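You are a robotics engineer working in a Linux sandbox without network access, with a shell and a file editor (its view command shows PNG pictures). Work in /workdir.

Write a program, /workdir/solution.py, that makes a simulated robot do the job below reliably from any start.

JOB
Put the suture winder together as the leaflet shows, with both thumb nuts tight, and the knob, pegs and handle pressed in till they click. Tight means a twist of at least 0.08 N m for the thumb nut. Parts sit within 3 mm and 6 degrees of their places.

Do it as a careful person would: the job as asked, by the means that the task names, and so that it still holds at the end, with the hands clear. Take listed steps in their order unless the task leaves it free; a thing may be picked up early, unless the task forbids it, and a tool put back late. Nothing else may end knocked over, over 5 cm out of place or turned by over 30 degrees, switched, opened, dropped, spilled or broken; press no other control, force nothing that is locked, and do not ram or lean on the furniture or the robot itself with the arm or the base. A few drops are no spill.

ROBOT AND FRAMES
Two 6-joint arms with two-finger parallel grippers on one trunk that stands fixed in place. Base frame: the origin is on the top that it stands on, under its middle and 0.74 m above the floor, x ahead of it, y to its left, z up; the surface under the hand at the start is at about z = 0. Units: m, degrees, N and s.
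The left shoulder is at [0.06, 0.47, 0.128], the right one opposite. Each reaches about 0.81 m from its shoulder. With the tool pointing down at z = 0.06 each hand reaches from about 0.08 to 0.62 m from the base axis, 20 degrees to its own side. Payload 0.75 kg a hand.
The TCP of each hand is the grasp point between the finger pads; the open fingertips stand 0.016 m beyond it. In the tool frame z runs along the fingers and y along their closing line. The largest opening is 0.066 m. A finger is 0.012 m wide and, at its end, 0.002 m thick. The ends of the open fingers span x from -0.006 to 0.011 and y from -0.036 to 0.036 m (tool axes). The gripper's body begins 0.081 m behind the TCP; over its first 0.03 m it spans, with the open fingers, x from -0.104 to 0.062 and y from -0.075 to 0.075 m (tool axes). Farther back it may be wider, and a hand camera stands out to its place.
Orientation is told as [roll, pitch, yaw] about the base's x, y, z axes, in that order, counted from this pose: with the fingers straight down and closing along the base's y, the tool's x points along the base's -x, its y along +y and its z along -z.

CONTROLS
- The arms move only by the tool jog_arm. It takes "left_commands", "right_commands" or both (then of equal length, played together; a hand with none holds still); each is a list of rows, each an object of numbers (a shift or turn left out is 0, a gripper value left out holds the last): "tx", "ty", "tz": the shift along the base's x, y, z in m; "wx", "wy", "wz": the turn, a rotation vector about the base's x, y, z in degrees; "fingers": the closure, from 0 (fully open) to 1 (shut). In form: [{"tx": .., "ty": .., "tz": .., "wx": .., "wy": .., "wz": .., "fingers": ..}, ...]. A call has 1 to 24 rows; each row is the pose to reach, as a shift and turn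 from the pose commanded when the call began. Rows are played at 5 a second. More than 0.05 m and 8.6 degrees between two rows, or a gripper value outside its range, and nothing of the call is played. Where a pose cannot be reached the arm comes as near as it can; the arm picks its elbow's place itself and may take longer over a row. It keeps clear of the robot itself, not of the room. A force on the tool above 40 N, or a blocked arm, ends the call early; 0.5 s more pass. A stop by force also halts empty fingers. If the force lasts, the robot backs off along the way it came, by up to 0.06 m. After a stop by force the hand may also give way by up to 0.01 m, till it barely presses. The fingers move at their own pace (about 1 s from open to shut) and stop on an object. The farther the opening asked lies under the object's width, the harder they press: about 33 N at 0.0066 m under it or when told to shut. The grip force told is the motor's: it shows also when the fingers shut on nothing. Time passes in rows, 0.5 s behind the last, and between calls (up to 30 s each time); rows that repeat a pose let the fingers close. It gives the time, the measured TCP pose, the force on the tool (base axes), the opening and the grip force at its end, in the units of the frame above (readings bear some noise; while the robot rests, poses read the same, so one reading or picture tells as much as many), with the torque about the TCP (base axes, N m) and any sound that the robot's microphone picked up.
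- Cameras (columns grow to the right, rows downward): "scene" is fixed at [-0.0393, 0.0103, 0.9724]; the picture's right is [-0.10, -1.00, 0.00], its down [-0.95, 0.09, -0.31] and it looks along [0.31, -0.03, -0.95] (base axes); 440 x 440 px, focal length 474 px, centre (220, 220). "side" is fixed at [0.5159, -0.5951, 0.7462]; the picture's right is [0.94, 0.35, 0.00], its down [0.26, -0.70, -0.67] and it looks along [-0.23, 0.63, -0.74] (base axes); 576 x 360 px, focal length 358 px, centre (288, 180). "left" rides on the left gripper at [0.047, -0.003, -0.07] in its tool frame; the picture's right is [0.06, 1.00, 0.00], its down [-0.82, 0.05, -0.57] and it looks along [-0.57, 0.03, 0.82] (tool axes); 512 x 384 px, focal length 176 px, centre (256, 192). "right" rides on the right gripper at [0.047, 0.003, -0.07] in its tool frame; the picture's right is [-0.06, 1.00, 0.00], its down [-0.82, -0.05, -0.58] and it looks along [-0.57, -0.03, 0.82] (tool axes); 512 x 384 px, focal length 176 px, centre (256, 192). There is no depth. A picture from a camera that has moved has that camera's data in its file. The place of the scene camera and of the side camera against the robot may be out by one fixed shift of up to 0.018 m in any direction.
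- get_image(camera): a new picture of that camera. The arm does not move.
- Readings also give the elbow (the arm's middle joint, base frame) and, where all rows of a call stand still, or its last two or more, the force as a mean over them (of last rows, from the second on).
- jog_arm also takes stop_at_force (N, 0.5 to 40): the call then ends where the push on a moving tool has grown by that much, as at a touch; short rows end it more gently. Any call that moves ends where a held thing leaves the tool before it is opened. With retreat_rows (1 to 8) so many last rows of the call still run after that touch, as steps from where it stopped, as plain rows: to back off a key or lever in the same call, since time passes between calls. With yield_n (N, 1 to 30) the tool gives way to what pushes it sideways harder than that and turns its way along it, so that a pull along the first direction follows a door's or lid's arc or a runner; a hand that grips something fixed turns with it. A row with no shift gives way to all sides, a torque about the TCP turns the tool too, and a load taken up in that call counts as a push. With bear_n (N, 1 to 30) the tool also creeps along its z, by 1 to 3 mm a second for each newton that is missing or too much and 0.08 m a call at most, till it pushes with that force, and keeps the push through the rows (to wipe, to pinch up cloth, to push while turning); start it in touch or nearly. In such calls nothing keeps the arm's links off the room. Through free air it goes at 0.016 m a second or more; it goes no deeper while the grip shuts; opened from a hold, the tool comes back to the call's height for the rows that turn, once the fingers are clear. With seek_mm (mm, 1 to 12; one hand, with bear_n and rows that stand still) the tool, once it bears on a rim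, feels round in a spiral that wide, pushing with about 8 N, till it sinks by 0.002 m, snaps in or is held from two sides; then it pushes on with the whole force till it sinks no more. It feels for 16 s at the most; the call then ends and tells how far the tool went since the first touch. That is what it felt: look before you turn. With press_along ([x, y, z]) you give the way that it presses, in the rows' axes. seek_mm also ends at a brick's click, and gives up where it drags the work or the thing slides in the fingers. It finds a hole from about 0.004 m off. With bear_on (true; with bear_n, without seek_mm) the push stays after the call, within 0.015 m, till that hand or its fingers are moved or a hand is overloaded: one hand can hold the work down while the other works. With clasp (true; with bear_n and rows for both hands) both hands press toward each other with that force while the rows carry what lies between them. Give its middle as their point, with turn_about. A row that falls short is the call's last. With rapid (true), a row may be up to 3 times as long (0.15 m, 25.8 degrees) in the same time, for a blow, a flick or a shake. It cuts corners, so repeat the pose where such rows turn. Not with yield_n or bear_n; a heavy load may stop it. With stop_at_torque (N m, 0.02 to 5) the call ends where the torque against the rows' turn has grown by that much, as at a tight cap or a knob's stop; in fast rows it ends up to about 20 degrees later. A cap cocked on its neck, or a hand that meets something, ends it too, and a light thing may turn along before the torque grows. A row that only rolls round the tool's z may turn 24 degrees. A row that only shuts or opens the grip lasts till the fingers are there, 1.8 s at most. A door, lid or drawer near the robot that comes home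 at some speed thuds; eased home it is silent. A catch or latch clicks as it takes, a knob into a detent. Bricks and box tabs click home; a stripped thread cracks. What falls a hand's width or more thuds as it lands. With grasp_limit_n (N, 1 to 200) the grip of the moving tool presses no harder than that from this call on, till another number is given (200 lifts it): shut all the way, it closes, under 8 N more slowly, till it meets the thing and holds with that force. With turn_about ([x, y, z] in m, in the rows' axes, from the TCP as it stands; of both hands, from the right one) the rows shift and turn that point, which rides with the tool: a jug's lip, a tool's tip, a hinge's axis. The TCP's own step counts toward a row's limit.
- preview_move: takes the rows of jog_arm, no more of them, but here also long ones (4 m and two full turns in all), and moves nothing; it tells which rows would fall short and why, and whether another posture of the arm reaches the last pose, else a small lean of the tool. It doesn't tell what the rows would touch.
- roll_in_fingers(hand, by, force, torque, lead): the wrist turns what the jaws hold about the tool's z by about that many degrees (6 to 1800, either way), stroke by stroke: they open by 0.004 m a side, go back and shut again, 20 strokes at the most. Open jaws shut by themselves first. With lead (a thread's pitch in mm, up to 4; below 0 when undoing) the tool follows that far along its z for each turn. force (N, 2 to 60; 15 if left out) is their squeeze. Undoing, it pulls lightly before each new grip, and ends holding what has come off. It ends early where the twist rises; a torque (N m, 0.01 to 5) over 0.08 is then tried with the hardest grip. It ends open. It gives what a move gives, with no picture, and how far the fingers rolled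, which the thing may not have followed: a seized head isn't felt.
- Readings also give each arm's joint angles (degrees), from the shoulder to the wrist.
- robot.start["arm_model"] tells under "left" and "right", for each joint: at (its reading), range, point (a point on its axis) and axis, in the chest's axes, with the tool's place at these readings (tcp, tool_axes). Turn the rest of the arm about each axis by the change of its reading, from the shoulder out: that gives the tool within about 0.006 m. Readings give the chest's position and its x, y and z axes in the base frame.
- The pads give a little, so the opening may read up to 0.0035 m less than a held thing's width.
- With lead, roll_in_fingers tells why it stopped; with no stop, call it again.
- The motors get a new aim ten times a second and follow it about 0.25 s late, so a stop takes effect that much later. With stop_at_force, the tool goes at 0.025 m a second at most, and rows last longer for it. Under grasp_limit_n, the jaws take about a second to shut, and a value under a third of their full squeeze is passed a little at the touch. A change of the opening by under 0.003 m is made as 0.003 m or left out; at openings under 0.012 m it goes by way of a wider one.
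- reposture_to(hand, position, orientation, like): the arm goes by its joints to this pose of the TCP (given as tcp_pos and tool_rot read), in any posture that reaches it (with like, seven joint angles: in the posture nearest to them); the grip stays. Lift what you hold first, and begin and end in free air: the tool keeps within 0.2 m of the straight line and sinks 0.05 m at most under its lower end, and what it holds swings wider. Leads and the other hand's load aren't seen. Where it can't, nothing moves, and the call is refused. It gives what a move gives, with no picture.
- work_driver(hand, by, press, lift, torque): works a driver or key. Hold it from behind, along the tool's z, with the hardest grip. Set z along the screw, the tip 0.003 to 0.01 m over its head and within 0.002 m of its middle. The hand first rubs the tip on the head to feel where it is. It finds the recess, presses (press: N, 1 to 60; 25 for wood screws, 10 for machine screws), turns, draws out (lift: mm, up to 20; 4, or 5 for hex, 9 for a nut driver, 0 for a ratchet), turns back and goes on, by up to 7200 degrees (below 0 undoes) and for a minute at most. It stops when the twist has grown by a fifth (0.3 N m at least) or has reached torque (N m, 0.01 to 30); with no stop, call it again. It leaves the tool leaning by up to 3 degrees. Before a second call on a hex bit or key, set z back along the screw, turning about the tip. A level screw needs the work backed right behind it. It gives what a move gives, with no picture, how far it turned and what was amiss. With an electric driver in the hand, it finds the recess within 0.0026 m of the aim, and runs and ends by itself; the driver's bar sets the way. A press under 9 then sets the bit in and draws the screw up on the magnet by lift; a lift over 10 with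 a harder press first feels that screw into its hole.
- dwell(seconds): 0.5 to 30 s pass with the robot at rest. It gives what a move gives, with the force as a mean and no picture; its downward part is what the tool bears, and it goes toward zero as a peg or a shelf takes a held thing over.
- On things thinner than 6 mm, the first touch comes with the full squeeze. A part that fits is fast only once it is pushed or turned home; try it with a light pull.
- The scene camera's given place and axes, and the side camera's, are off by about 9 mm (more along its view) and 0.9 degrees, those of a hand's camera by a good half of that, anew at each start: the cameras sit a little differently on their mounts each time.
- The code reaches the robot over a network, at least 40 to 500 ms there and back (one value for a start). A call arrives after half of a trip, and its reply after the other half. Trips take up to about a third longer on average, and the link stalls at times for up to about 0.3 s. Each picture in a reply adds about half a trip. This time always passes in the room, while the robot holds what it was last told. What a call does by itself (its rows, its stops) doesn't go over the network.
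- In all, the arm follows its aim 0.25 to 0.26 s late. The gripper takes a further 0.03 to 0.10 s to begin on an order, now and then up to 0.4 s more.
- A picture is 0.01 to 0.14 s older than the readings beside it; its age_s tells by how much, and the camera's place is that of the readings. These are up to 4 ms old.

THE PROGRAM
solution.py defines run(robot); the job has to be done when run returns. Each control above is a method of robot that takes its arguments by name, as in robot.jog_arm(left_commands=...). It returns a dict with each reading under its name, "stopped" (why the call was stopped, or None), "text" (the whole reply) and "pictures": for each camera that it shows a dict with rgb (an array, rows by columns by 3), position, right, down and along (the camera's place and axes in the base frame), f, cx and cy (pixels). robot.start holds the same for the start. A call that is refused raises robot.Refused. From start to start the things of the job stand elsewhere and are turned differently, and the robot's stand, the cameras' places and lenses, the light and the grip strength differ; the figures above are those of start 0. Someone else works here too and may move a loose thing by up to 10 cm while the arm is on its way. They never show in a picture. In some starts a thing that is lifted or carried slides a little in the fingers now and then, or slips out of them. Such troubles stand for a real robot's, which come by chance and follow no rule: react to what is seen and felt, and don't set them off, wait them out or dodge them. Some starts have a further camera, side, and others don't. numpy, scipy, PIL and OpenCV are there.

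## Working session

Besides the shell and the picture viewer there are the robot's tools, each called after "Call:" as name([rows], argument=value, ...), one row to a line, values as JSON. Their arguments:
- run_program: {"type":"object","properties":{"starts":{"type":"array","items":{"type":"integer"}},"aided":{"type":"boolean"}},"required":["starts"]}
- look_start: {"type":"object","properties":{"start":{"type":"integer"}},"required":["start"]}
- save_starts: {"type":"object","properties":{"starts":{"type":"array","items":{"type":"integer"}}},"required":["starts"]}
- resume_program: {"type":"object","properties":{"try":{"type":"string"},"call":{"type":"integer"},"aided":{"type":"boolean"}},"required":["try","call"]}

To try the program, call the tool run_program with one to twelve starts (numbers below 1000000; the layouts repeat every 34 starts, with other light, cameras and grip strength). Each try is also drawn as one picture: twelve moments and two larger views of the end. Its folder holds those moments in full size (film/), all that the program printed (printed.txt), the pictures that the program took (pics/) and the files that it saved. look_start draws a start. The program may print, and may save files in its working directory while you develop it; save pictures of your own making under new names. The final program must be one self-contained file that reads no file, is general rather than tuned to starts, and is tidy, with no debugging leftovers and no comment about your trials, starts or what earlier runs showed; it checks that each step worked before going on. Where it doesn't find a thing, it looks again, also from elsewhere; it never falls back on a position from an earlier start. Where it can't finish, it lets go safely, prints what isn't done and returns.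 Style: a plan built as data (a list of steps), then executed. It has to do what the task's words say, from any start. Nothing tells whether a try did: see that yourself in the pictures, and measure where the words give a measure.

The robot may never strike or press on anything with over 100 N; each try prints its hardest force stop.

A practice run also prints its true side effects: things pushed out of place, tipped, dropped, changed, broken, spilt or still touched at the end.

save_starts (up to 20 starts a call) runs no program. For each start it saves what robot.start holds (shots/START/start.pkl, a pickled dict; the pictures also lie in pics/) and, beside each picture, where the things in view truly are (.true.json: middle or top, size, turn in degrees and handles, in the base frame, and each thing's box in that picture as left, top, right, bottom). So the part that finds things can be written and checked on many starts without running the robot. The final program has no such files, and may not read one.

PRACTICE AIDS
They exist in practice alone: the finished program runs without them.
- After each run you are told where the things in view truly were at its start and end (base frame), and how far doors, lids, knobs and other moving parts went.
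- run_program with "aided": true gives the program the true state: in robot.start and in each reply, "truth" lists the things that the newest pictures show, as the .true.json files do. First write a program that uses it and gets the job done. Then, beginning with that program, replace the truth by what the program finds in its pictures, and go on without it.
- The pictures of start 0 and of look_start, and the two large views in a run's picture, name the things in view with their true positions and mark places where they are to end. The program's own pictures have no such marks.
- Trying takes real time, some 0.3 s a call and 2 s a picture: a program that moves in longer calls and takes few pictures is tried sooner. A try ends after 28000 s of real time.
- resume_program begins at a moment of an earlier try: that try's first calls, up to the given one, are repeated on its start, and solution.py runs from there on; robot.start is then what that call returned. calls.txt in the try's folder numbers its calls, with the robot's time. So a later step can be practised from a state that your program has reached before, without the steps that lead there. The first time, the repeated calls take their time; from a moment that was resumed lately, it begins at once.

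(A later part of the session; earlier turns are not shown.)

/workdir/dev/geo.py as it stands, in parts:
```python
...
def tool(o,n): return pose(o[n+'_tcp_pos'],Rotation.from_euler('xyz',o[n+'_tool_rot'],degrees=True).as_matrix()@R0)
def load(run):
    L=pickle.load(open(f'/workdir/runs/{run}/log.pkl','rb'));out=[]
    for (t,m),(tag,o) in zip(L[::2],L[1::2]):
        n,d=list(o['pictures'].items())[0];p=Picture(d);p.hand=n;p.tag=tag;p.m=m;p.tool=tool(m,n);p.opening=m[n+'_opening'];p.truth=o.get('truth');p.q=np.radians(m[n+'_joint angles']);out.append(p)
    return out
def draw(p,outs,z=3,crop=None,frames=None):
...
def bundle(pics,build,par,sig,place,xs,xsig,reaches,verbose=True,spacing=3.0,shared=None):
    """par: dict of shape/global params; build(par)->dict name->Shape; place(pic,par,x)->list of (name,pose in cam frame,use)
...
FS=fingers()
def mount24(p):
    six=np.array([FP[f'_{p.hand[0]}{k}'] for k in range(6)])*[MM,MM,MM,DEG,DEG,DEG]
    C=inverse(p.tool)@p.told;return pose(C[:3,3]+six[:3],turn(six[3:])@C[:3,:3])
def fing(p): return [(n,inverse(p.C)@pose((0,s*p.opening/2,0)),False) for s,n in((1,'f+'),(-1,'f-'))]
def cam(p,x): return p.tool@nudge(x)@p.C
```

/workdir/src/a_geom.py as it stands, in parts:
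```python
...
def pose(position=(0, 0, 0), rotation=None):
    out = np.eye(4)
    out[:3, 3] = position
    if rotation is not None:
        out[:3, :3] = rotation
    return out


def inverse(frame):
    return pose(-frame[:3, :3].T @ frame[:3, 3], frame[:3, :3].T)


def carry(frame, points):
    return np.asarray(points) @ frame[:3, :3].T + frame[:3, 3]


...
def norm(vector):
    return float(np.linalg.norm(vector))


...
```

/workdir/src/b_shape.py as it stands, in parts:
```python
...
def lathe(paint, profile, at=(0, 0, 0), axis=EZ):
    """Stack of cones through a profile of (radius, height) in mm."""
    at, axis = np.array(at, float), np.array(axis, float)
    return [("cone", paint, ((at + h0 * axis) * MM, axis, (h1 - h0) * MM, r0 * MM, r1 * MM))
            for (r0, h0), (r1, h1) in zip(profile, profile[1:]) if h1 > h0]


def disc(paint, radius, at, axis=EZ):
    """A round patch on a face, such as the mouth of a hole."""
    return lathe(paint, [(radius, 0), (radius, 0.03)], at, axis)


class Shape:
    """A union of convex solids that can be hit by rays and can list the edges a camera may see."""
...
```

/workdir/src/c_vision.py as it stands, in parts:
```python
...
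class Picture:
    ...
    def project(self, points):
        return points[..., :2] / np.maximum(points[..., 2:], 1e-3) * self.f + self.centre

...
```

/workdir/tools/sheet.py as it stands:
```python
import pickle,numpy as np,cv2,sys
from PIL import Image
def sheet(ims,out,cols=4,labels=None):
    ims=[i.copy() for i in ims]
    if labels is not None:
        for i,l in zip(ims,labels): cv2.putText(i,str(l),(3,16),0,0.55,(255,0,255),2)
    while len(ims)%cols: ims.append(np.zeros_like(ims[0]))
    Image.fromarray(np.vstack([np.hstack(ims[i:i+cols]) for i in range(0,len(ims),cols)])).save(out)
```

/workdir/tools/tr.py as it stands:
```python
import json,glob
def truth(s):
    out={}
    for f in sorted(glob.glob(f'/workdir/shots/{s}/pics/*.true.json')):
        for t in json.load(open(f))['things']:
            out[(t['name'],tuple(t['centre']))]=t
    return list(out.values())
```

View /workdir/tmp/a.png

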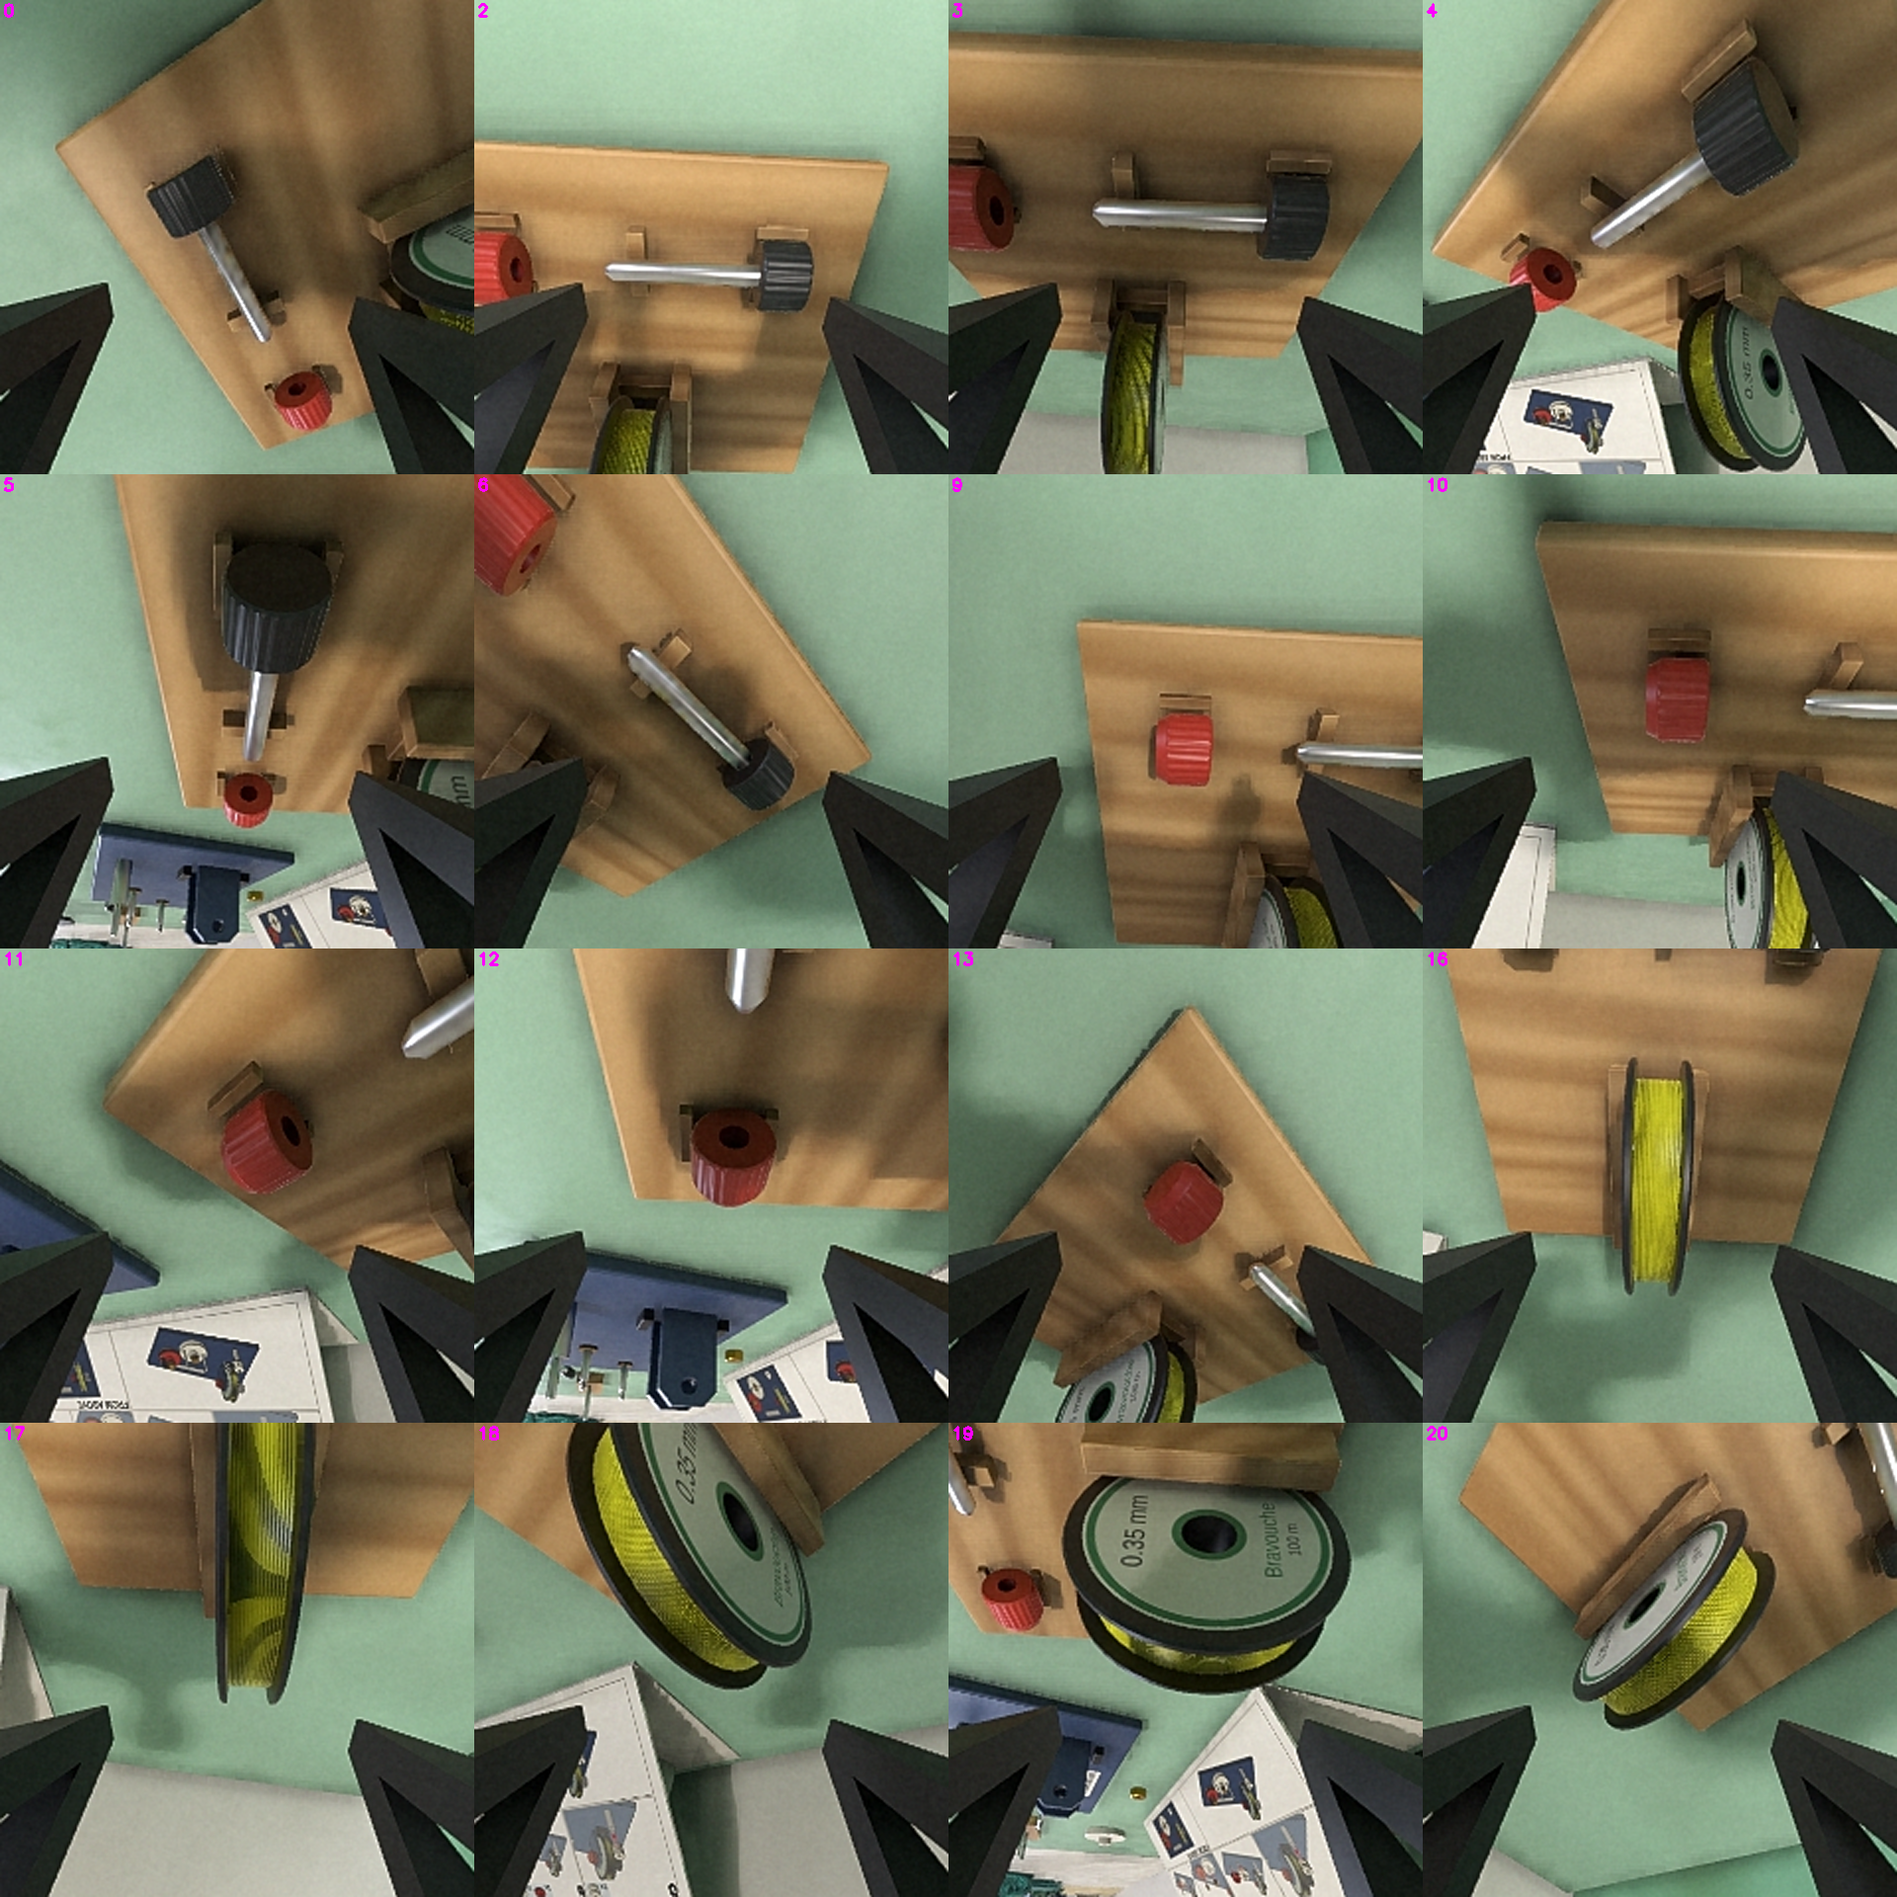

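View /workdir/tmp/b.png

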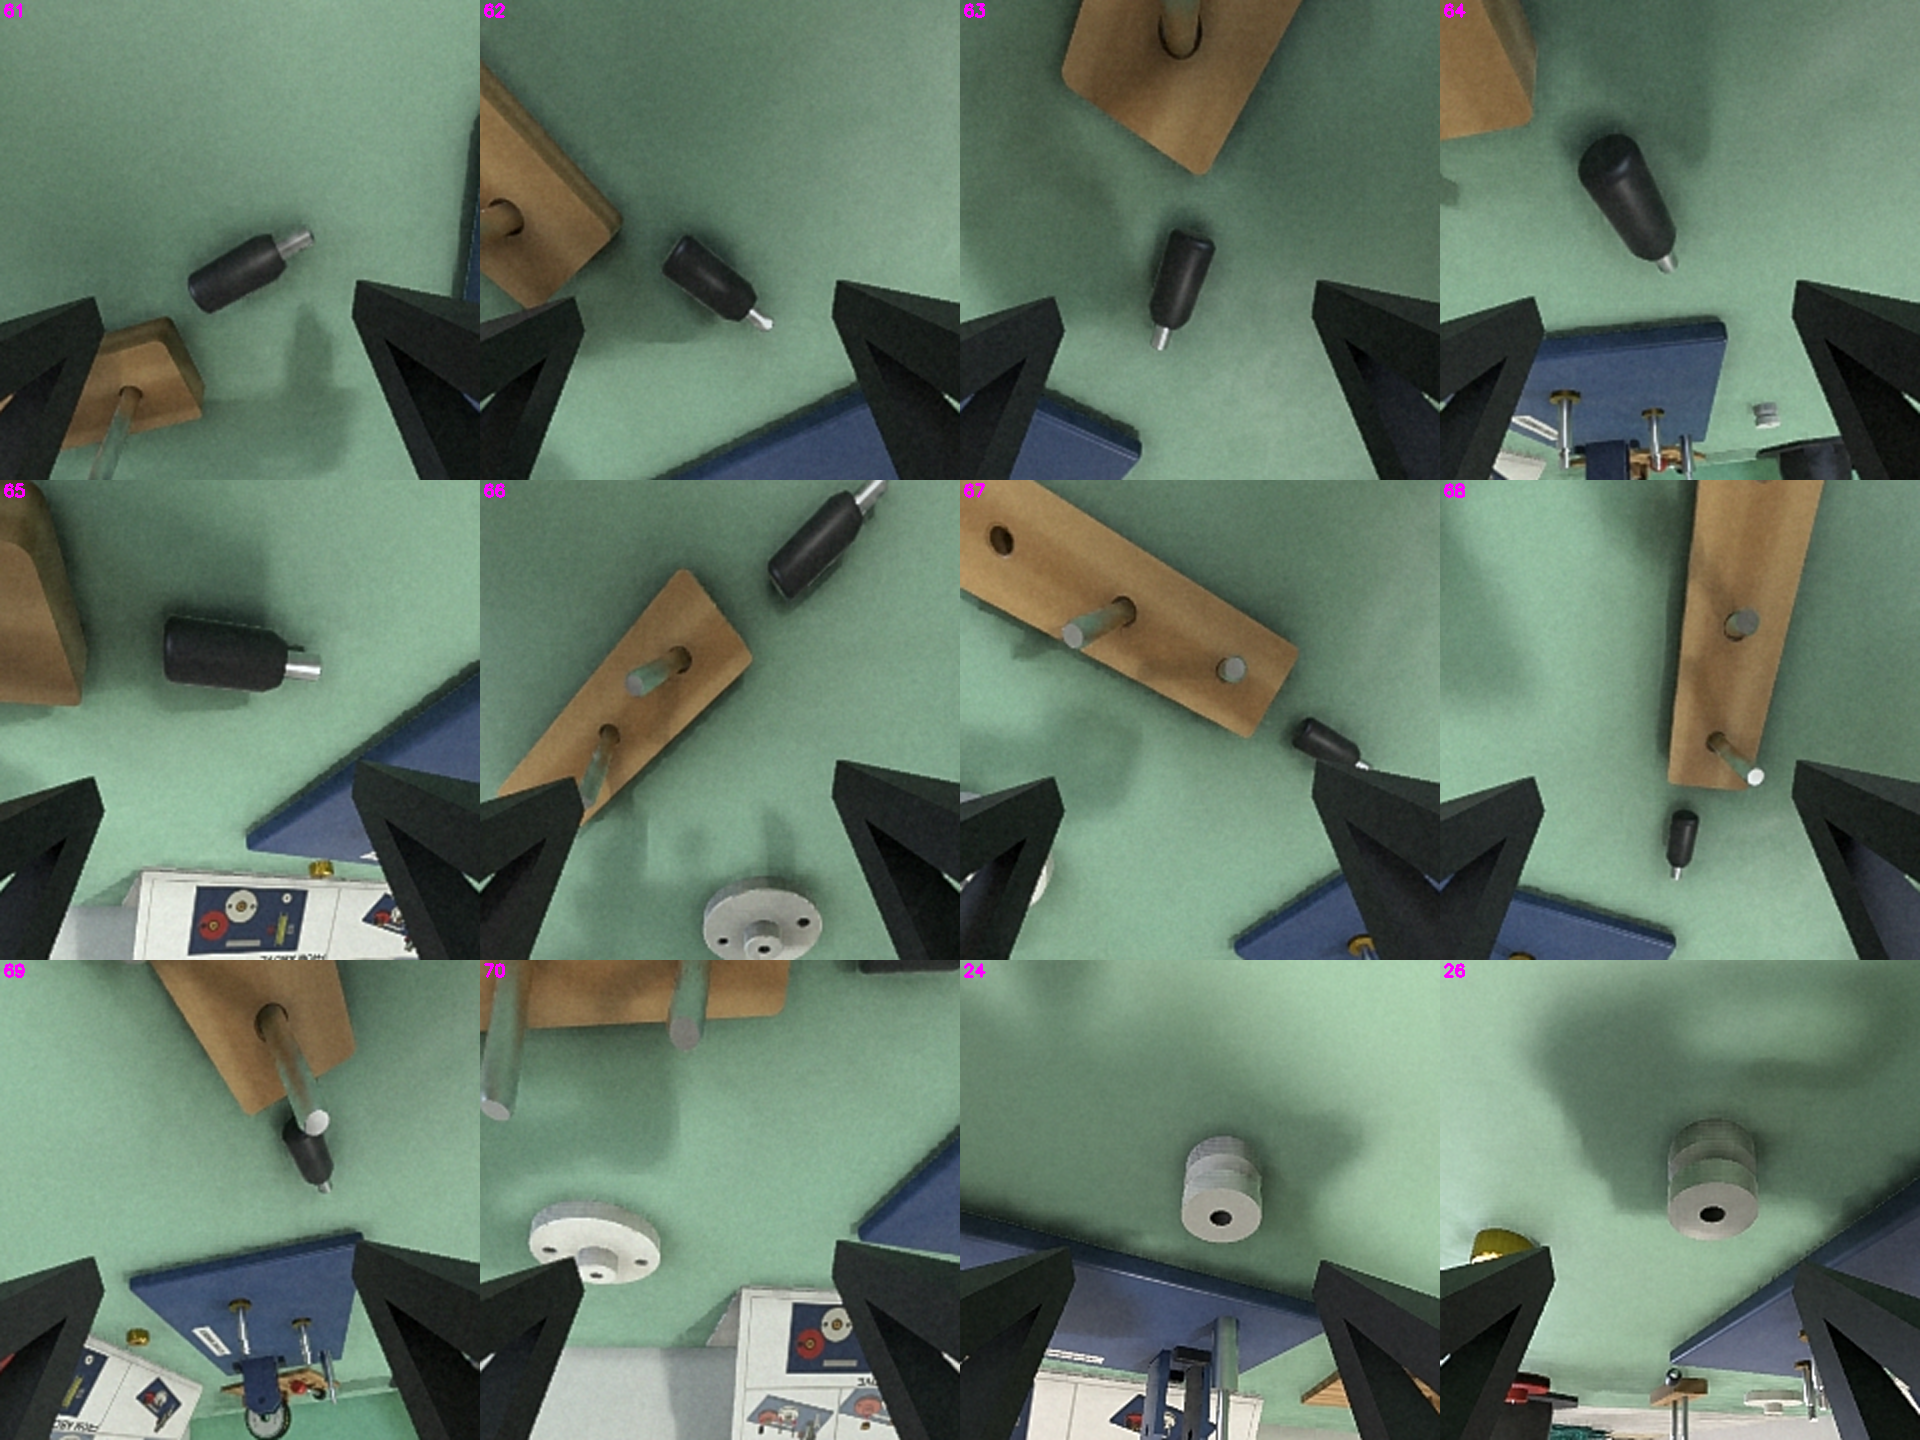

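```bash
cd /workdir; cat > tmp/p2.py <<'E'
exec(open('dev/geo.py').read())
A=load('006_start24')
for p in A: p.C=mount24(p)
TAB=Shape(box('table',(-600,600),(-600,600),(-10,0)))
def run(idx,build,par,sig,objs,show,reaches=[40,30,20,12,8,4,3,2,2],xsig=np.array([3*MM]*3+[1*DEG]*3),crop=(106,0,406,300)):
    P=[A[i] for i in idx]
    def place(p,c,x):
        T=inverse(cam(p,x))
        return [(n,T@W,True) for n,W in objs(c)]+[('table',T,False)]+fing(p)
    xs=[np.zeros(6) for p in P];B=lambda c:{**FS,'table':TAB,**build(c)}
    par=bundle(P,B,par,{k:v for k,v in sig.items() if k[0]=='_'},place,xs,xsig*3,reaches[:5],False)
    par=bundle(P,B,par,sig,place,xs,xsig,reaches[4:])
    for i,x in zip(idx,xs): print(i,(x/[MM,MM,MM,DEG,DEG,DEG]).round(1),end=' ')
    print()
    return [draw(A[i],A[i].outs,2,crop) for i in show]
ims=[]
def build(c):
    rest=box('wood',(-c['W'],c['W']),(-c['W'],c['W']),(0,c['h']),1.5)
    for s in (-1,1): rest+=box('wood',sorted((s*c['g0'],s*c['g1'])),(40-c['gl'],40+c['gl']),(0,c['gh']))
    axle=lathe('black',[(11.3,0),(12,.7),(12,c['ah']-.7),(11.3,c['ah'])],(-34.5,0,0),EX)+lathe('steel',[(c['ar'],c['ah']),(c['ar'],69-c['at']),(c['atr'],69)],(-34.5,0,0),EX)
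    knob=lathe('red',[(11.3,0),(12,.7),(12,18-c['kb']),(12-c['kb'],18)],(-9,0,0),EX)+disc('hole',c['kr'],(-9,0,0),-EX)
    R=c['R'];w=c['w']
    reel=lathe('yellow',[(c['yr'],-w+3),(c['yr'],w-3)],(0,0,0),EX)
    for s in(-1,1): reel+=lathe('black',[(R-.8,w-c['ft']),(R,w-c['ft']+.8),(R,w-.8),(R-.8,w)],(0,0,0),s*EX)+disc('print',c['lr'],(s*w,0,0),s*EX)+disc('hole',c['br'],(s*(w+.03),0,0),s*EX)
    return {'rest':Shape(rest),'axle':Shape(axle),'knob':Shape(knob),'reel':Shape(reel)}
def objs(c):
    W=pose((c['_x']*MM,c['_y']*MM,0),rz(c['_a']*DEG))
    return [('rest',W)]+[(n,W@pose([c['_'+n+k]*MM for k in 'xyz'])) for n in('axle','knob','reel')]
par=dict(_x=365,_y=344,_a=-75,W=85,h=8,g0=12,g1=19,gl=35,gh=34,ah=16,ar=4,at=3,atr=1.5,kb=2.5,kr=4,R=44.5,w=10.5,yr=40,ft=2.5,lr=38,br=7,
  _axlex=-26,_axley=-50,_axlez=22,_knobx=49,_knoby=-49,_knobz=22,_reelx=0,_reely=40,_reelz=55)
sig={'*':1.5,'W':0,'R':.2,'_x':5,'_y':5,'_a':3,**{k:1 for k in par if k[0]=='_' and len(k)>2}}
ims+=run(range(0,21),build,par,sig,objs,(2,3,4,5,10,16,18,19))
def build(c):
    return {'h':Shape(lathe('steel',[(c['pr']-.6,0),(c['pr'],.6),(c['pr'],c['pl'])],(-22,0,0),EX)+lathe('black',[(c['r0'],c['pl']),(8,c['pl']+c['cl']),(8,44-c['b']),(8-c['b'],44)],(-22,0,0),EX))}
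ims+=run(range(61,66),build,dict(_x=251,_y=-182,_a=-120,pr=3.2,pl=11,r0=5,cl=4,b=2),{'*':1.5,'_x':4,'_y':4,'_a':10},lambda c:[('h',pose((c['_x']*MM,c['_y']*MM,8*MM),rz(c['_a']*DEG)))],(61,63,65,64))
sheet(ims,'tmp/b.png',4)
E
time python tmp/p2.py
```

```text
reach 8 n 9650 found 0.94 in 0.75 med 0.26
reach 4 n 9544 found 0.92 in 0.79 med 0.198
reach 3 n 9617 found 0.9 in 0.79 med 0.18
reach 2 n 9639 found 0.89 in 0.79 med 0.173
reach 2 n 9630 found 0.89 in 0.79 med 0.172
_x=366.73±0.65, _y=346.78±0.66, _a=-74.30±0.21, h=9.57±0.12, g0=12.77±0.06, g1=20.25±0.04, gl=39.69±0.10, gh=33.42±0.15, ah=15.79±0.04, ar=3.91±0.02, at=2.93±0.06, atr=1.52±0.07, kb=2.27±0.07, kr=1.58±0.15, R=44.39±0.04, w=10.44±0.02, yr=38.61±0.05, ft=3.02±0.04, lr=38.42±0.05, br=8.58±0.08, _axlex=-25.41±0.04, _axley=-50.06±0.04, _axlez=21.73±0.10, _knobx=49.23±0.05, _knoby=-48.71±0.04, _knobz=21.43±0.11, _reelx=0.09±0.04, _reely=40.07±0.07, _reelz=54.47±0.13
0 [ 2.2  0.7  0.4 -2.1  1.6  0.1] 1 [ 1.3  1.   0.4 -2.6  0.3  0.1] 2 [-1.2 -0.4  0.1 -0.1 -2.5  0.1] 3 [ 2.2 -6.4 -3.7  1.6 -1.4  0.7] 4 [-0.2  0.  -3.  -1.7 -1.3  1.1] 5 [ 8.1 -2.7 -0.1 -1.9  2.1  0.3] 6 [ 1.3 -3.1 -0.8  2.2 -1.5  0.1] 7 [ 1.5  1.7  0.8 -2.5  0.9 -0.1] 8 [-0.4  1.3  1.1 -2.7 -0.   0. ] 9 [-1.7 -2.   0.7  0.3 -2.6 -0. ] 10 [ 2.6 -7.4 -2.7  1.6 -1.5  0.7] 11 [-1.8 -5.7 -2.4 -0.1 -2.   1.2] 12 [ 6.4 -0.7 -0.  -2.2  1.8  0.7] 13 [ 1.9 -4.   0.1  2.2 -1.3  0.1] 14 [ 3.3  0.3  0.2 -2.   2.  -0.4] 15 [ 2.8  1.3  0.  -2.8  0.7 -0.4] 16 [-1.3  1.4  0.3 -0.5 -2.8 -0.3] 17 [-0.9 -4.  -3.2  0.8 -2.   0.7] 18 [ 0.9  1.5 -3.4 -2.  -1.1  0.9] 19 [ 7.8 -0.7 -0.6 -2.   1.7  0.1] 20 [-0.9 -1.9 -0.4  2.  -2.1 -0.2] 
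reach 8 n 370 found 0.98 in 0.69 med 0.349
reach 4 n 384 found 0.99 in 0.77 med 0.294
reach 3 n 384 found 0.99 in 0.78 med 0.3
reach 2 n 379 found 0.99 in 0.76 med 0.26
reach 2 n 380 found 0.99 in 0.76 med 0.266
_x=250.32±1.33, _y=-177.37±1.31, _a=-77.74±0.49, pr=1.92±0.08, pl=11.45±0.11, r0=6.18±0.12, cl=4.09±0.19, b=0.85±0.18
61 [ 0.2  0.9 -5.   0.1 -0.1 -1. ] 62 [ 0.6 -1.5 -4.7  0.5  0.3  0.2] 63 [ 2.9 -1.6 -5.1 -0.   0.8  1.1] 64 [ 0.3  3.5 -1.4 -0.1  0.7  0.1] 65 [-2.6  3.  -1.2  1.3  0.4 -1.1] 
real	0m17.150s
user	0m24.464s
sys	0m0.704s
```

View /workdir/tmp/b.png

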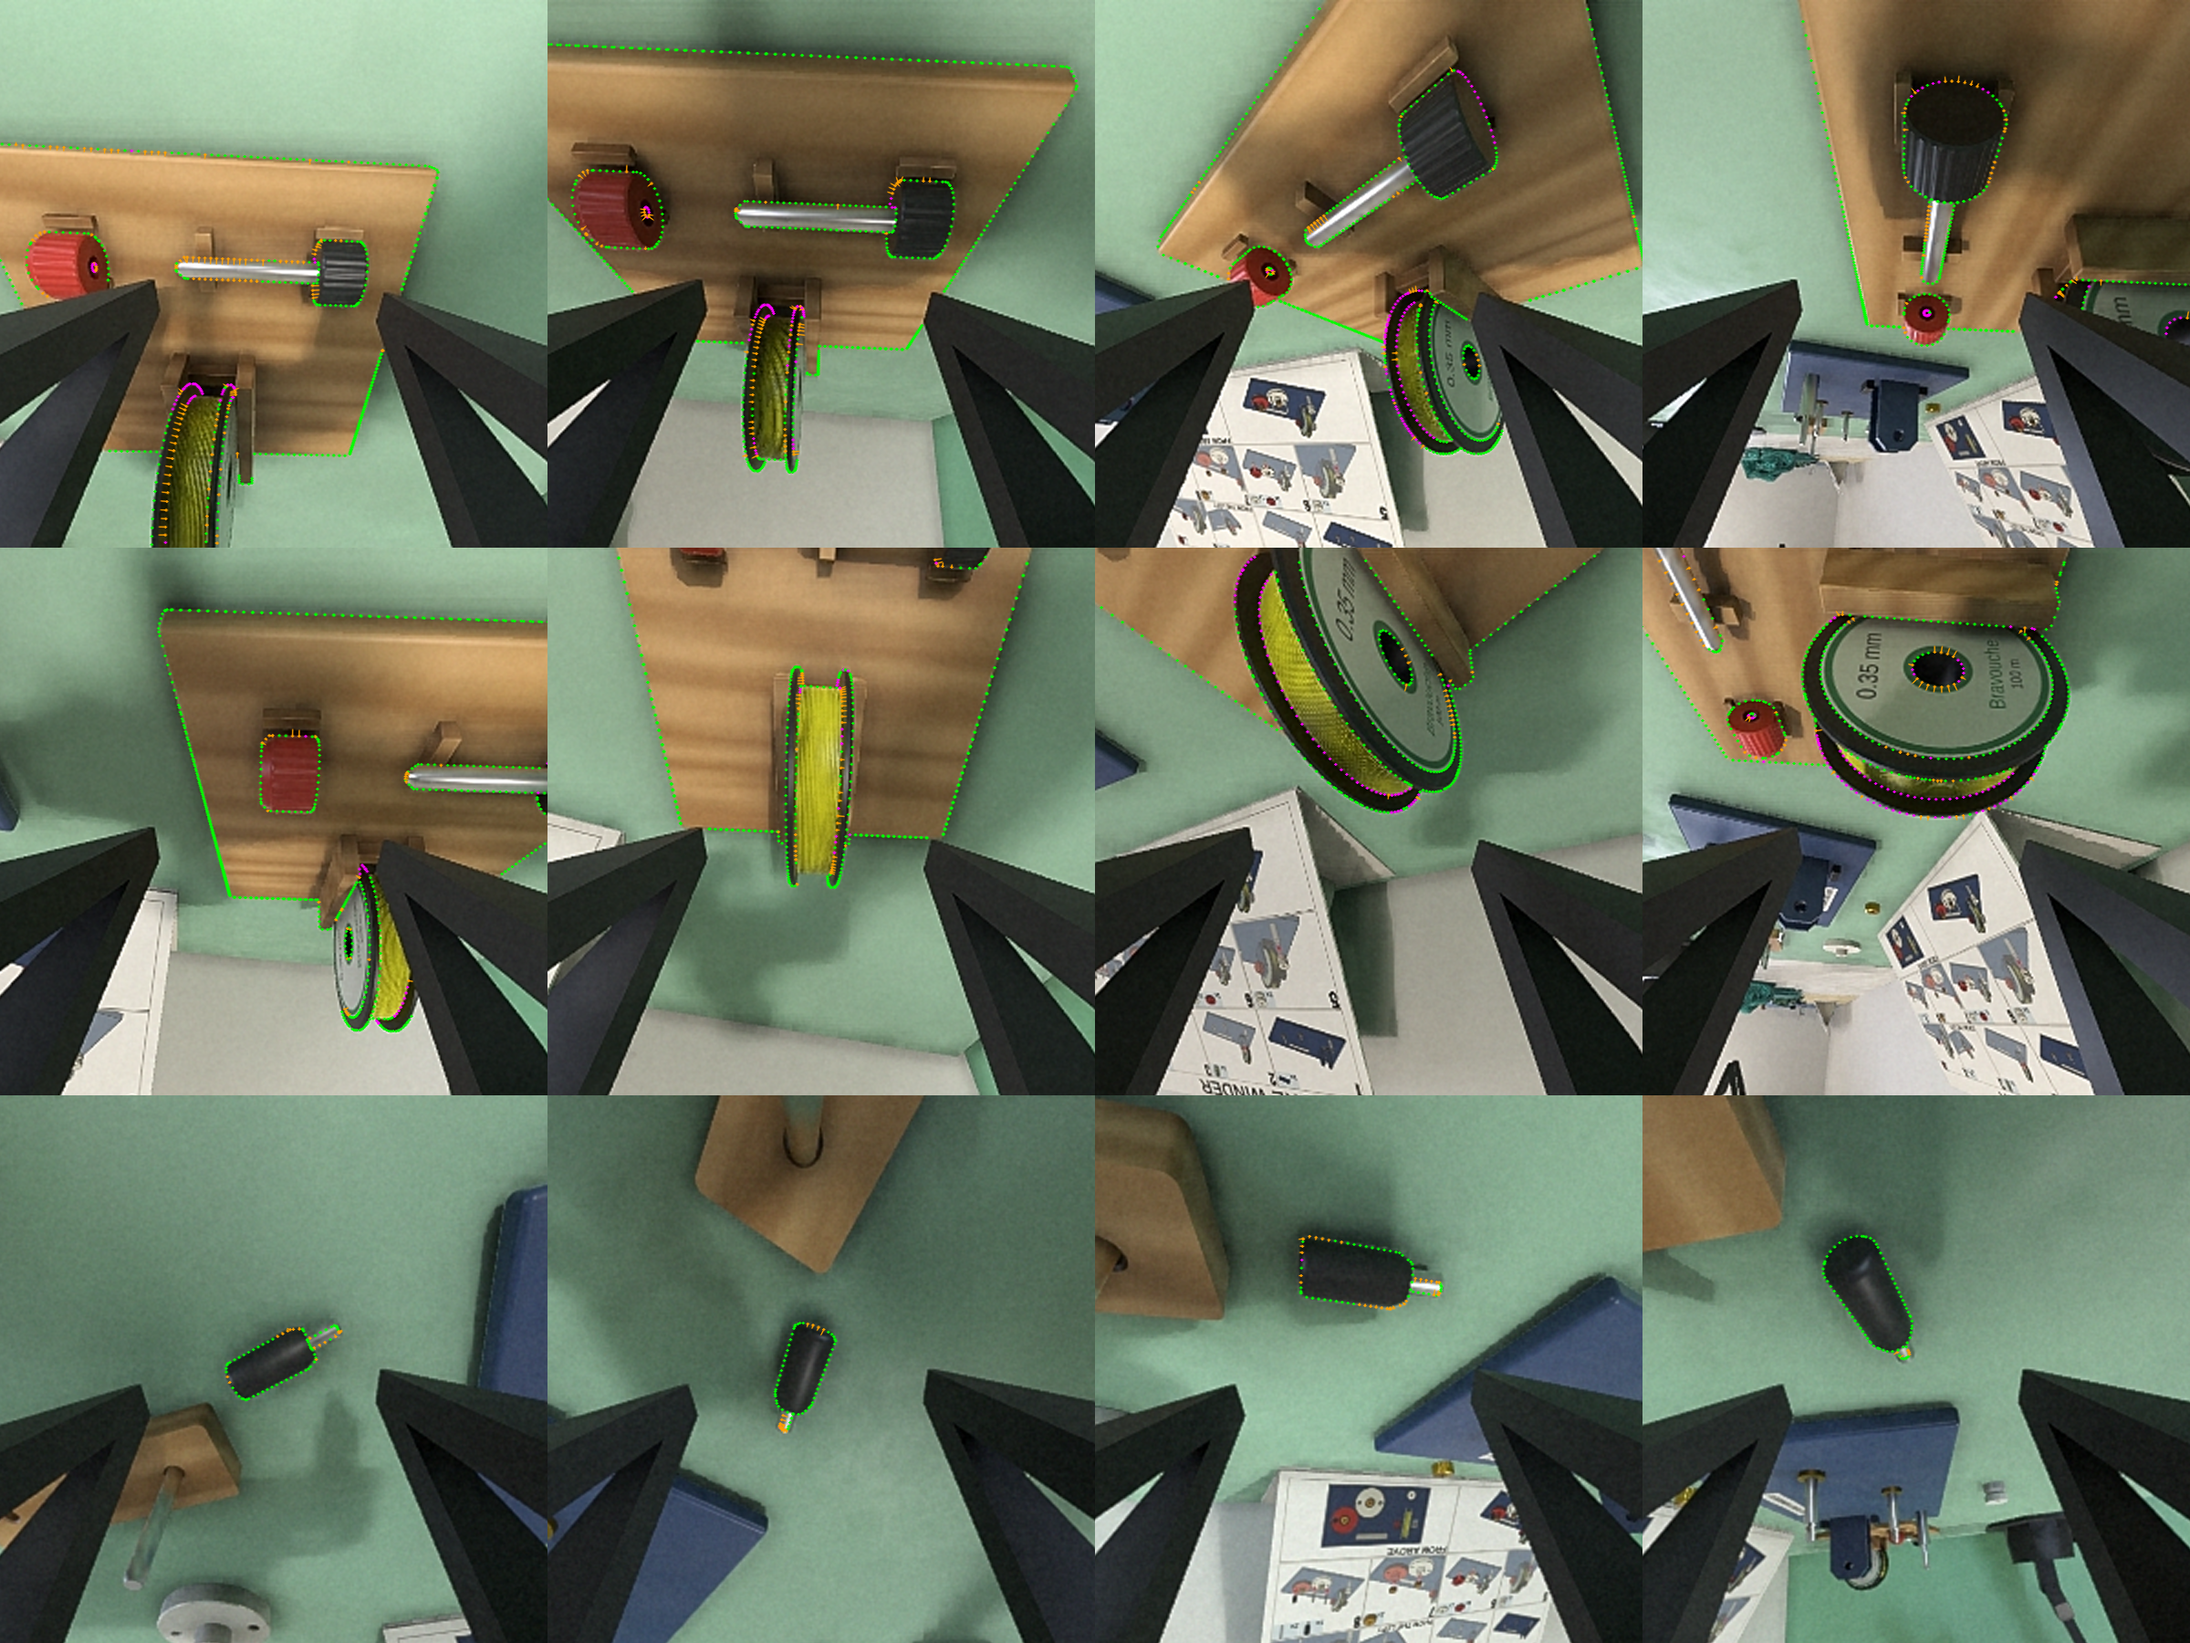

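```bash
cd /workdir
python - <<'E'
import sys;sys.path.insert(0,'tools')
from tr import *
import numpy as np
S=np.array([[.06,.47],[.06,-.47]])
def d(p): return '%2d/%2d'%tuple(np.round(np.linalg.norm(S-np.array(p[:2]),axis=1)*100))
print('s  yaw  cheek post  stud1 stud2 | reel  roll  white red   nut   nut   handle block')
for s in range(34):
    T=truth(s);g=lambda n:[t for t in T if t['name']==n]
    b=g('winder base')[0];a=np.radians(b['yaw']);R=np.array([[np.cos(a),-np.sin(a)],[np.sin(a),np.cos(a)]])
    L=[d(b['centre'][:2]+R@np.array(v)/1e3) for v in((-88,25),(-88,-58),(30,-35),(93,12))]
    P=[d(t['centre']) for n in('yellow line reel','guide roller','winding wheel','crank wheel','thumb nut','crank handle','peg block') for t in g(n)]
    print('%2d %4d'%(s,b['yaw']),*L,'|',*P,'lf',[(t['centre'][:2],t['yaw']) for t in g('leaflet')])
E
```

```text
s  yaw  cheek post  stud1 stud2 | reel  roll  white red   nut   nut   handle block
 0 -157 54/59 46/64 47/54 52/47 | 40/83 26/74 84/38 85/18 75/21 76/44 72/29 75/34 lf [([0.631, -0.013], -90.0)]
 1  -98 50/65 44/62 55/52 63/48 | 36/91 34/66 41/54 63/31 72/26 92/28 62/34 77/35 lf [([0.583, 0.008], -91.0)]
 2  -86 47/62 43/58 55/49 63/46 | 34/77 18/79 94/32 59/35 73/23 93/55 71/30 81/41 lf [([0.532, 0.105], -91.0)]
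 3  -85 48/64 44/60 55/51 63/49 | 40/87 61/37 80/46 96/45 75/20 75/37 89/34 72/30 lf [([0.633, -0.008], -89.0)]
 4 -101 57/65 50/62 60/52 68/49 | 40/88 55/44 89/44 62/35 76/23 45/50 80/25 82/30 lf [([0.632, -0.015], -90.0)]
 5  102 62/39 64/45 52/52 44/55 | 30/77 51/66 64/58 98/37 73/24 89/56 79/27 86/42 lf [([0.632, -0.015], -90.0)]
 6  -73 49/62 47/56 59/49 66/49 | 39/82 31/67 49/45 71/24 89/49 102/40 76/24 82/35 lf [([0.611, -0.029], -90.0)]
 7  169 56/51 50/59 45/54 46/49 | 30/79 61/58 96/52 95/33 71/34 67/39 76/24 76/41 lf [([0.611, -0.026], -95.0)]
 8  -89 53/62 48/58 60/49 68/47 | 40/78 69/60 81/44 80/33 55/41 60/40 101/50 75/27 lf [([0.633, -0.068], -91.0)]
 9  -11 44/56 51/48 56/53 57/59 | 41/85 39/56 74/44 94/34 65/33 64/41 63/31 77/28 lf [([0.629, -0.021], -89.0)]
10  -77 43/62 41/57 53/48 60/47 | 69/26 75/32 17/80 18/79 29/66 33/88 35/60 30/65 lf []
11    9 42/54 51/47 51/55 49/62 | 37/84 65/40 84/45 84/19 69/43 67/29 68/53 85/29 lf [([0.632, -0.015], -90.0)]
12   90 60/55 65/61 55/68 47/71 | 41/90 40/58 76/49 92/46 63/31 65/35 51/52 71/39 lf [([0.63, 0.036], -89.0)]
13  -95 56/64 50/60 61/51 69/49 | 33/73 50/49 88/48 102/45 72/23 87/39 64/37 81/32 lf [([0.625, -0.003], -89.0)]
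14    7 52/45 61/38 61/46 59/54 | 44/77 35/90 80/43 74/21 71/38 87/15 81/30 lf [([0.62, -0.018], -90.0)]
15  165 61/59 57/67 48/61 47/55 | 43/88 51/45 93/51 91/39 94/30 62/33 80/46 70/41 lf [([0.632, -0.015], -90.0)]
16  -90 46/59 43/56 54/46 62/43 | 36/80 24/74 57/37 79/15 63/52 78/32 94/47 80/23 lf [([0.523, -0.018], -90.0)]
17    7 51/46 59/38 59/46 57/54 | 40/76 64/58 75/42 72/22 81/33 72/27 89/51 80/26 lf [([0.582, -0.015], -90.0)]
18  -90 52/68 46/64 57/55 65/53 | 41/86 65/37 95/50 60/34 69/39 93/35 83/45 83/31 lf [([0.621, -0.035], -92.0)]
19 -104 49/64 42/62 53/51 60/46 | 37/83 27/69 85/41 99/34 73/24 81/17 93/61 78/33 lf [([0.6, -0.007], -80.0)]
20 -160 57/50 49/56 51/46 56/39 | 30/78 44/64 81/44 100/49 83/18 88/37 88/53 83/31 lf [([0.625, -0.011], -88.0)]
21  -93 51/66 45/62 56/52 64/49 | 36/80 41/53 71/25 84/37 37/60 47/52 91/20 74/32 lf [([0.575, 0.007], -89.0)]
22  -82 49/63 45/59 57/50 65/49 | 39/87 33/62 79/40 96/47 78/48 94/27 64/32 79/28 lf [([0.631, 0.027], -90.0)]
23   86 62/51 67/56 57/64 50/68 | 40/86 56/47 82/48 94/55 70/40 49/47 78/24 86/34 lf [([0.634, -0.014], -90.0)]
24  -95 46/66 41/63 52/52 60/49 | 36/89 40/58 85/41 76/19 62/59 45/50 68/35 79/29 lf [([0.582, 0.035], -90.0)]
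25   91 56/42 59/46 47/55 40/60 | 45/84 25/90 87/53 94/33 53/58 66/56 80/25 75/42 lf [([0.632, 0.034], -90.0)]
26   86 68/46 73/52 63/59 55/62 | 40/84 55/45 69/32 102/38 81/43 88/53 52/45 81/35 lf [([0.632, -0.015], -90.0)]
27  -90 51/63 46/59 58/50 66/48 | 41/82 27/70 88/54 103/45 42/57 86/24 77/44 72/29 lf [([0.625, 0.032], -92.0)]
28  -87 51/65 46/61 58/52 65/50 | 43/82 35/69 57/40 93/59 75/31 70/38 77/25 82/35 lf [([0.61, -0.003], -89.0)]
29  100 63/40 65/46 53/53 45/56 | 42/84 23/75 77/48 100/45 92/36 82/37 79/22 83/28 lf [([0.632, -0.038], -90.0)]
30  -93 56/65 50/61 61/52 69/50 | 37/82 37/65 56/39 74/20 44/56 75/36 77/26 81/40 lf [([0.635, -0.002], -90.0)]
31 -179 51/58 44/65 40/59 43/53 | 40/83 28/67 66/28 95/53 92/17 77/25 69/33 78/37 lf [([0.602, -0.027], -86.0)]
32  -94 51/64 45/61 56/51 64/48 | 42/82 34/69 52/44 73/26 78/52 86/46 101/43 78/30 lf [([0.632, -0.015], -90.0)]
33  -75 51/63 48/57 60/50 67/51 | 39/85 46/48 80/43 89/38 89/47 62/34 95/52 82/29 lf [([0.63, -0.053], -89.0)]
```

```bash
cd /workdir; cat > tmp/v.py <<'E'
exec(open('dev/geo.py').read())
A=load('008_start24')
print([(i,p.tag,p.hand) for i,p in enumerate(A)])
print(A[-1].m['text'])
E
python tmp/v.py; cat solution.py | tail -22
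```

```text
[(0, 0, 'left'), (1, 0.33, 'left'), (2, 0.66, 'left'), (3, 0.85, 'left'), (4, 1, 'left'), (5, 0, 'left'), (6, 0, 'right'), (7, 0.33, 'right'), (8, 0.66, 'right'), (9, 0.85, 'right'), (10, 1, 'right'), (11, 0, 'right'), (12, ('ext', 90), 'left'), (13, ('ext', 45), 'left'), (14, ('ext', 0), 'left'), (15, ('ext', -45), 'left'), (16, ('ext', -80), 'left'), (17, ('ext', 0), 'left'), (18, ('ext', 90), 'left'), (19, ('far', 90), 'left'), (20, ('far', 0), 'left')]
time: 103.3
left_tcp_pos: [0.3046, 0.138, 0.3286]
left_tool_rot: [-4.6, -73.8, -85.4]
left_force: [5.6, -4.8, 0.0]
left_mean force: [5.37, -4.17, 0.17]
left_ft_torque: [0.0, -0.02, 0.14]
left_opening: 0.066
left_finger_force: 0.1
left_joint angles: [29.7, -13.7, 0.0, 113.2, -103.3, -59.1, 89.8]
left_elbow: [0.0479, 0.4769, 0.4341]
right_tcp_pos: [0.3007, -0.0489, 0.2425]
right_tool_rot: [-0.9, 0.5, 0.3]
right_force: [-1.2, -2.8, -0.6]
right_mean force: [-1.25, -2.56, -0.93]
right_ft_torque: [0.1, 0.03, 0.05]
right_opening: 0.0655
right_finger_force: 0.0
right_joint angles: [60.2, 29.8, 0.0, 44.1, 0.0, 107.2, 59.9]
right_elbow: [0.1602, -0.2962, 0.3591]
left joints allow a turn about the tool's z of: [260.0, -80.0]
chest position: [-0.0002, -0.0, 0.1279]
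chest axes: [[1.0, 0.0, 0.0], [0.0, 1.0, 0.0], [0.0, 0.0, 1.0]]
def torpy(R): return [float(a) for a in Rot.from_matrix(R@R0.T).as_euler('xyz',degrees=True)]
def run(robot):
    L=Arm(robot,'left');R=Arm(robot,'right')
    def rep(A,p,Q):
        o=robot.reposture_to(hand=A.n,position=p,orientation=torpy(Q));A.p=np.array(p);A.R=Q;A.last=o
    def pic(A,tag):
        A.go(A.p,hold=1);LOG.append(('move',A.last));A.pic(tag=tag)
    rep(L,[0.4,0.4,0.35],Ry(-60)@R0);rep(R,[0.4,-0.4,0.35],Ry(-60)@R0)
    for A in (L,R):
        for f in (0,.33,.66,.85,1,0):
            A.go(A.p,fingers=f,hold=7);pic(A,f)
    # the left hand looks at the right one
    rep(R,[0.3,-0.05,0.25],Rz(90)@R0)
    for yaw in (90,45,0,-45,-80):
        R.go(R.p,Rz(yaw)@R0)
        if yaw==90: rep(L,[0.3,0.04,0.29],Rz(-90)@Ry(-75)@R0)
        pic(L,('ext',yaw))
    R.go(R.p,Rz(0)@R0,fingers=1,hold=7);pic(L,('ext',0))
    R.go(R.p,Rz(90)@R0,fingers=1,hold=7);pic(L,('ext',90))
    L.go(L.p+[0,0.1,0.05]);pic(L,('far',90))
    R.go(R.p,Rz(0)@R0,fingers=0,hold=7);pic(L,('far',0))
    save()
```

```bash
cd /workdir; cat > tmp/v.py <<'E'
exec(open('dev/geo.py').read())
A=load('008_start24')
BOX=[((-104,-55),(-30,30),(-135,-81)),((-40,40),(-75,75),(-111,-81)),((32,68),(-22,22),(-105,-62)),((-40,40),(-40,40),(-200,-111))]
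ims=[]
for i in (12,14,16,18,19,20):
    p=A[i];p.C=mount24(p);T=inverse(p.tool@p.C)@tool(p.m,'right')
    im=cv2.resize(p.rgb.clip(0,255)**.6*255**.4,None,fx=2,fy=2,interpolation=cv2.INTER_CUBIC).clip(0,255).astype(np.uint8)
    for b,c in zip(BOX,[(255,0,0),(0,255,0),(0,0,255),(255,255,0)]):
        V=np.array(list(itertools.product(*b)))*MM;U=p.project(carry(T,V))*2
        for a in range(8):
            for k in(1,2,4):
                if a<a^k: cv2.line(im,tuple(U[a].astype(int)),tuple(U[a^k].astype(int)),c,1,cv2.LINE_AA)
    ims.append(im[60:700,200:840])
sheet(ims,'tmp/a.png',3)
E
python tmp/v.py
```

```text
(no output)
```

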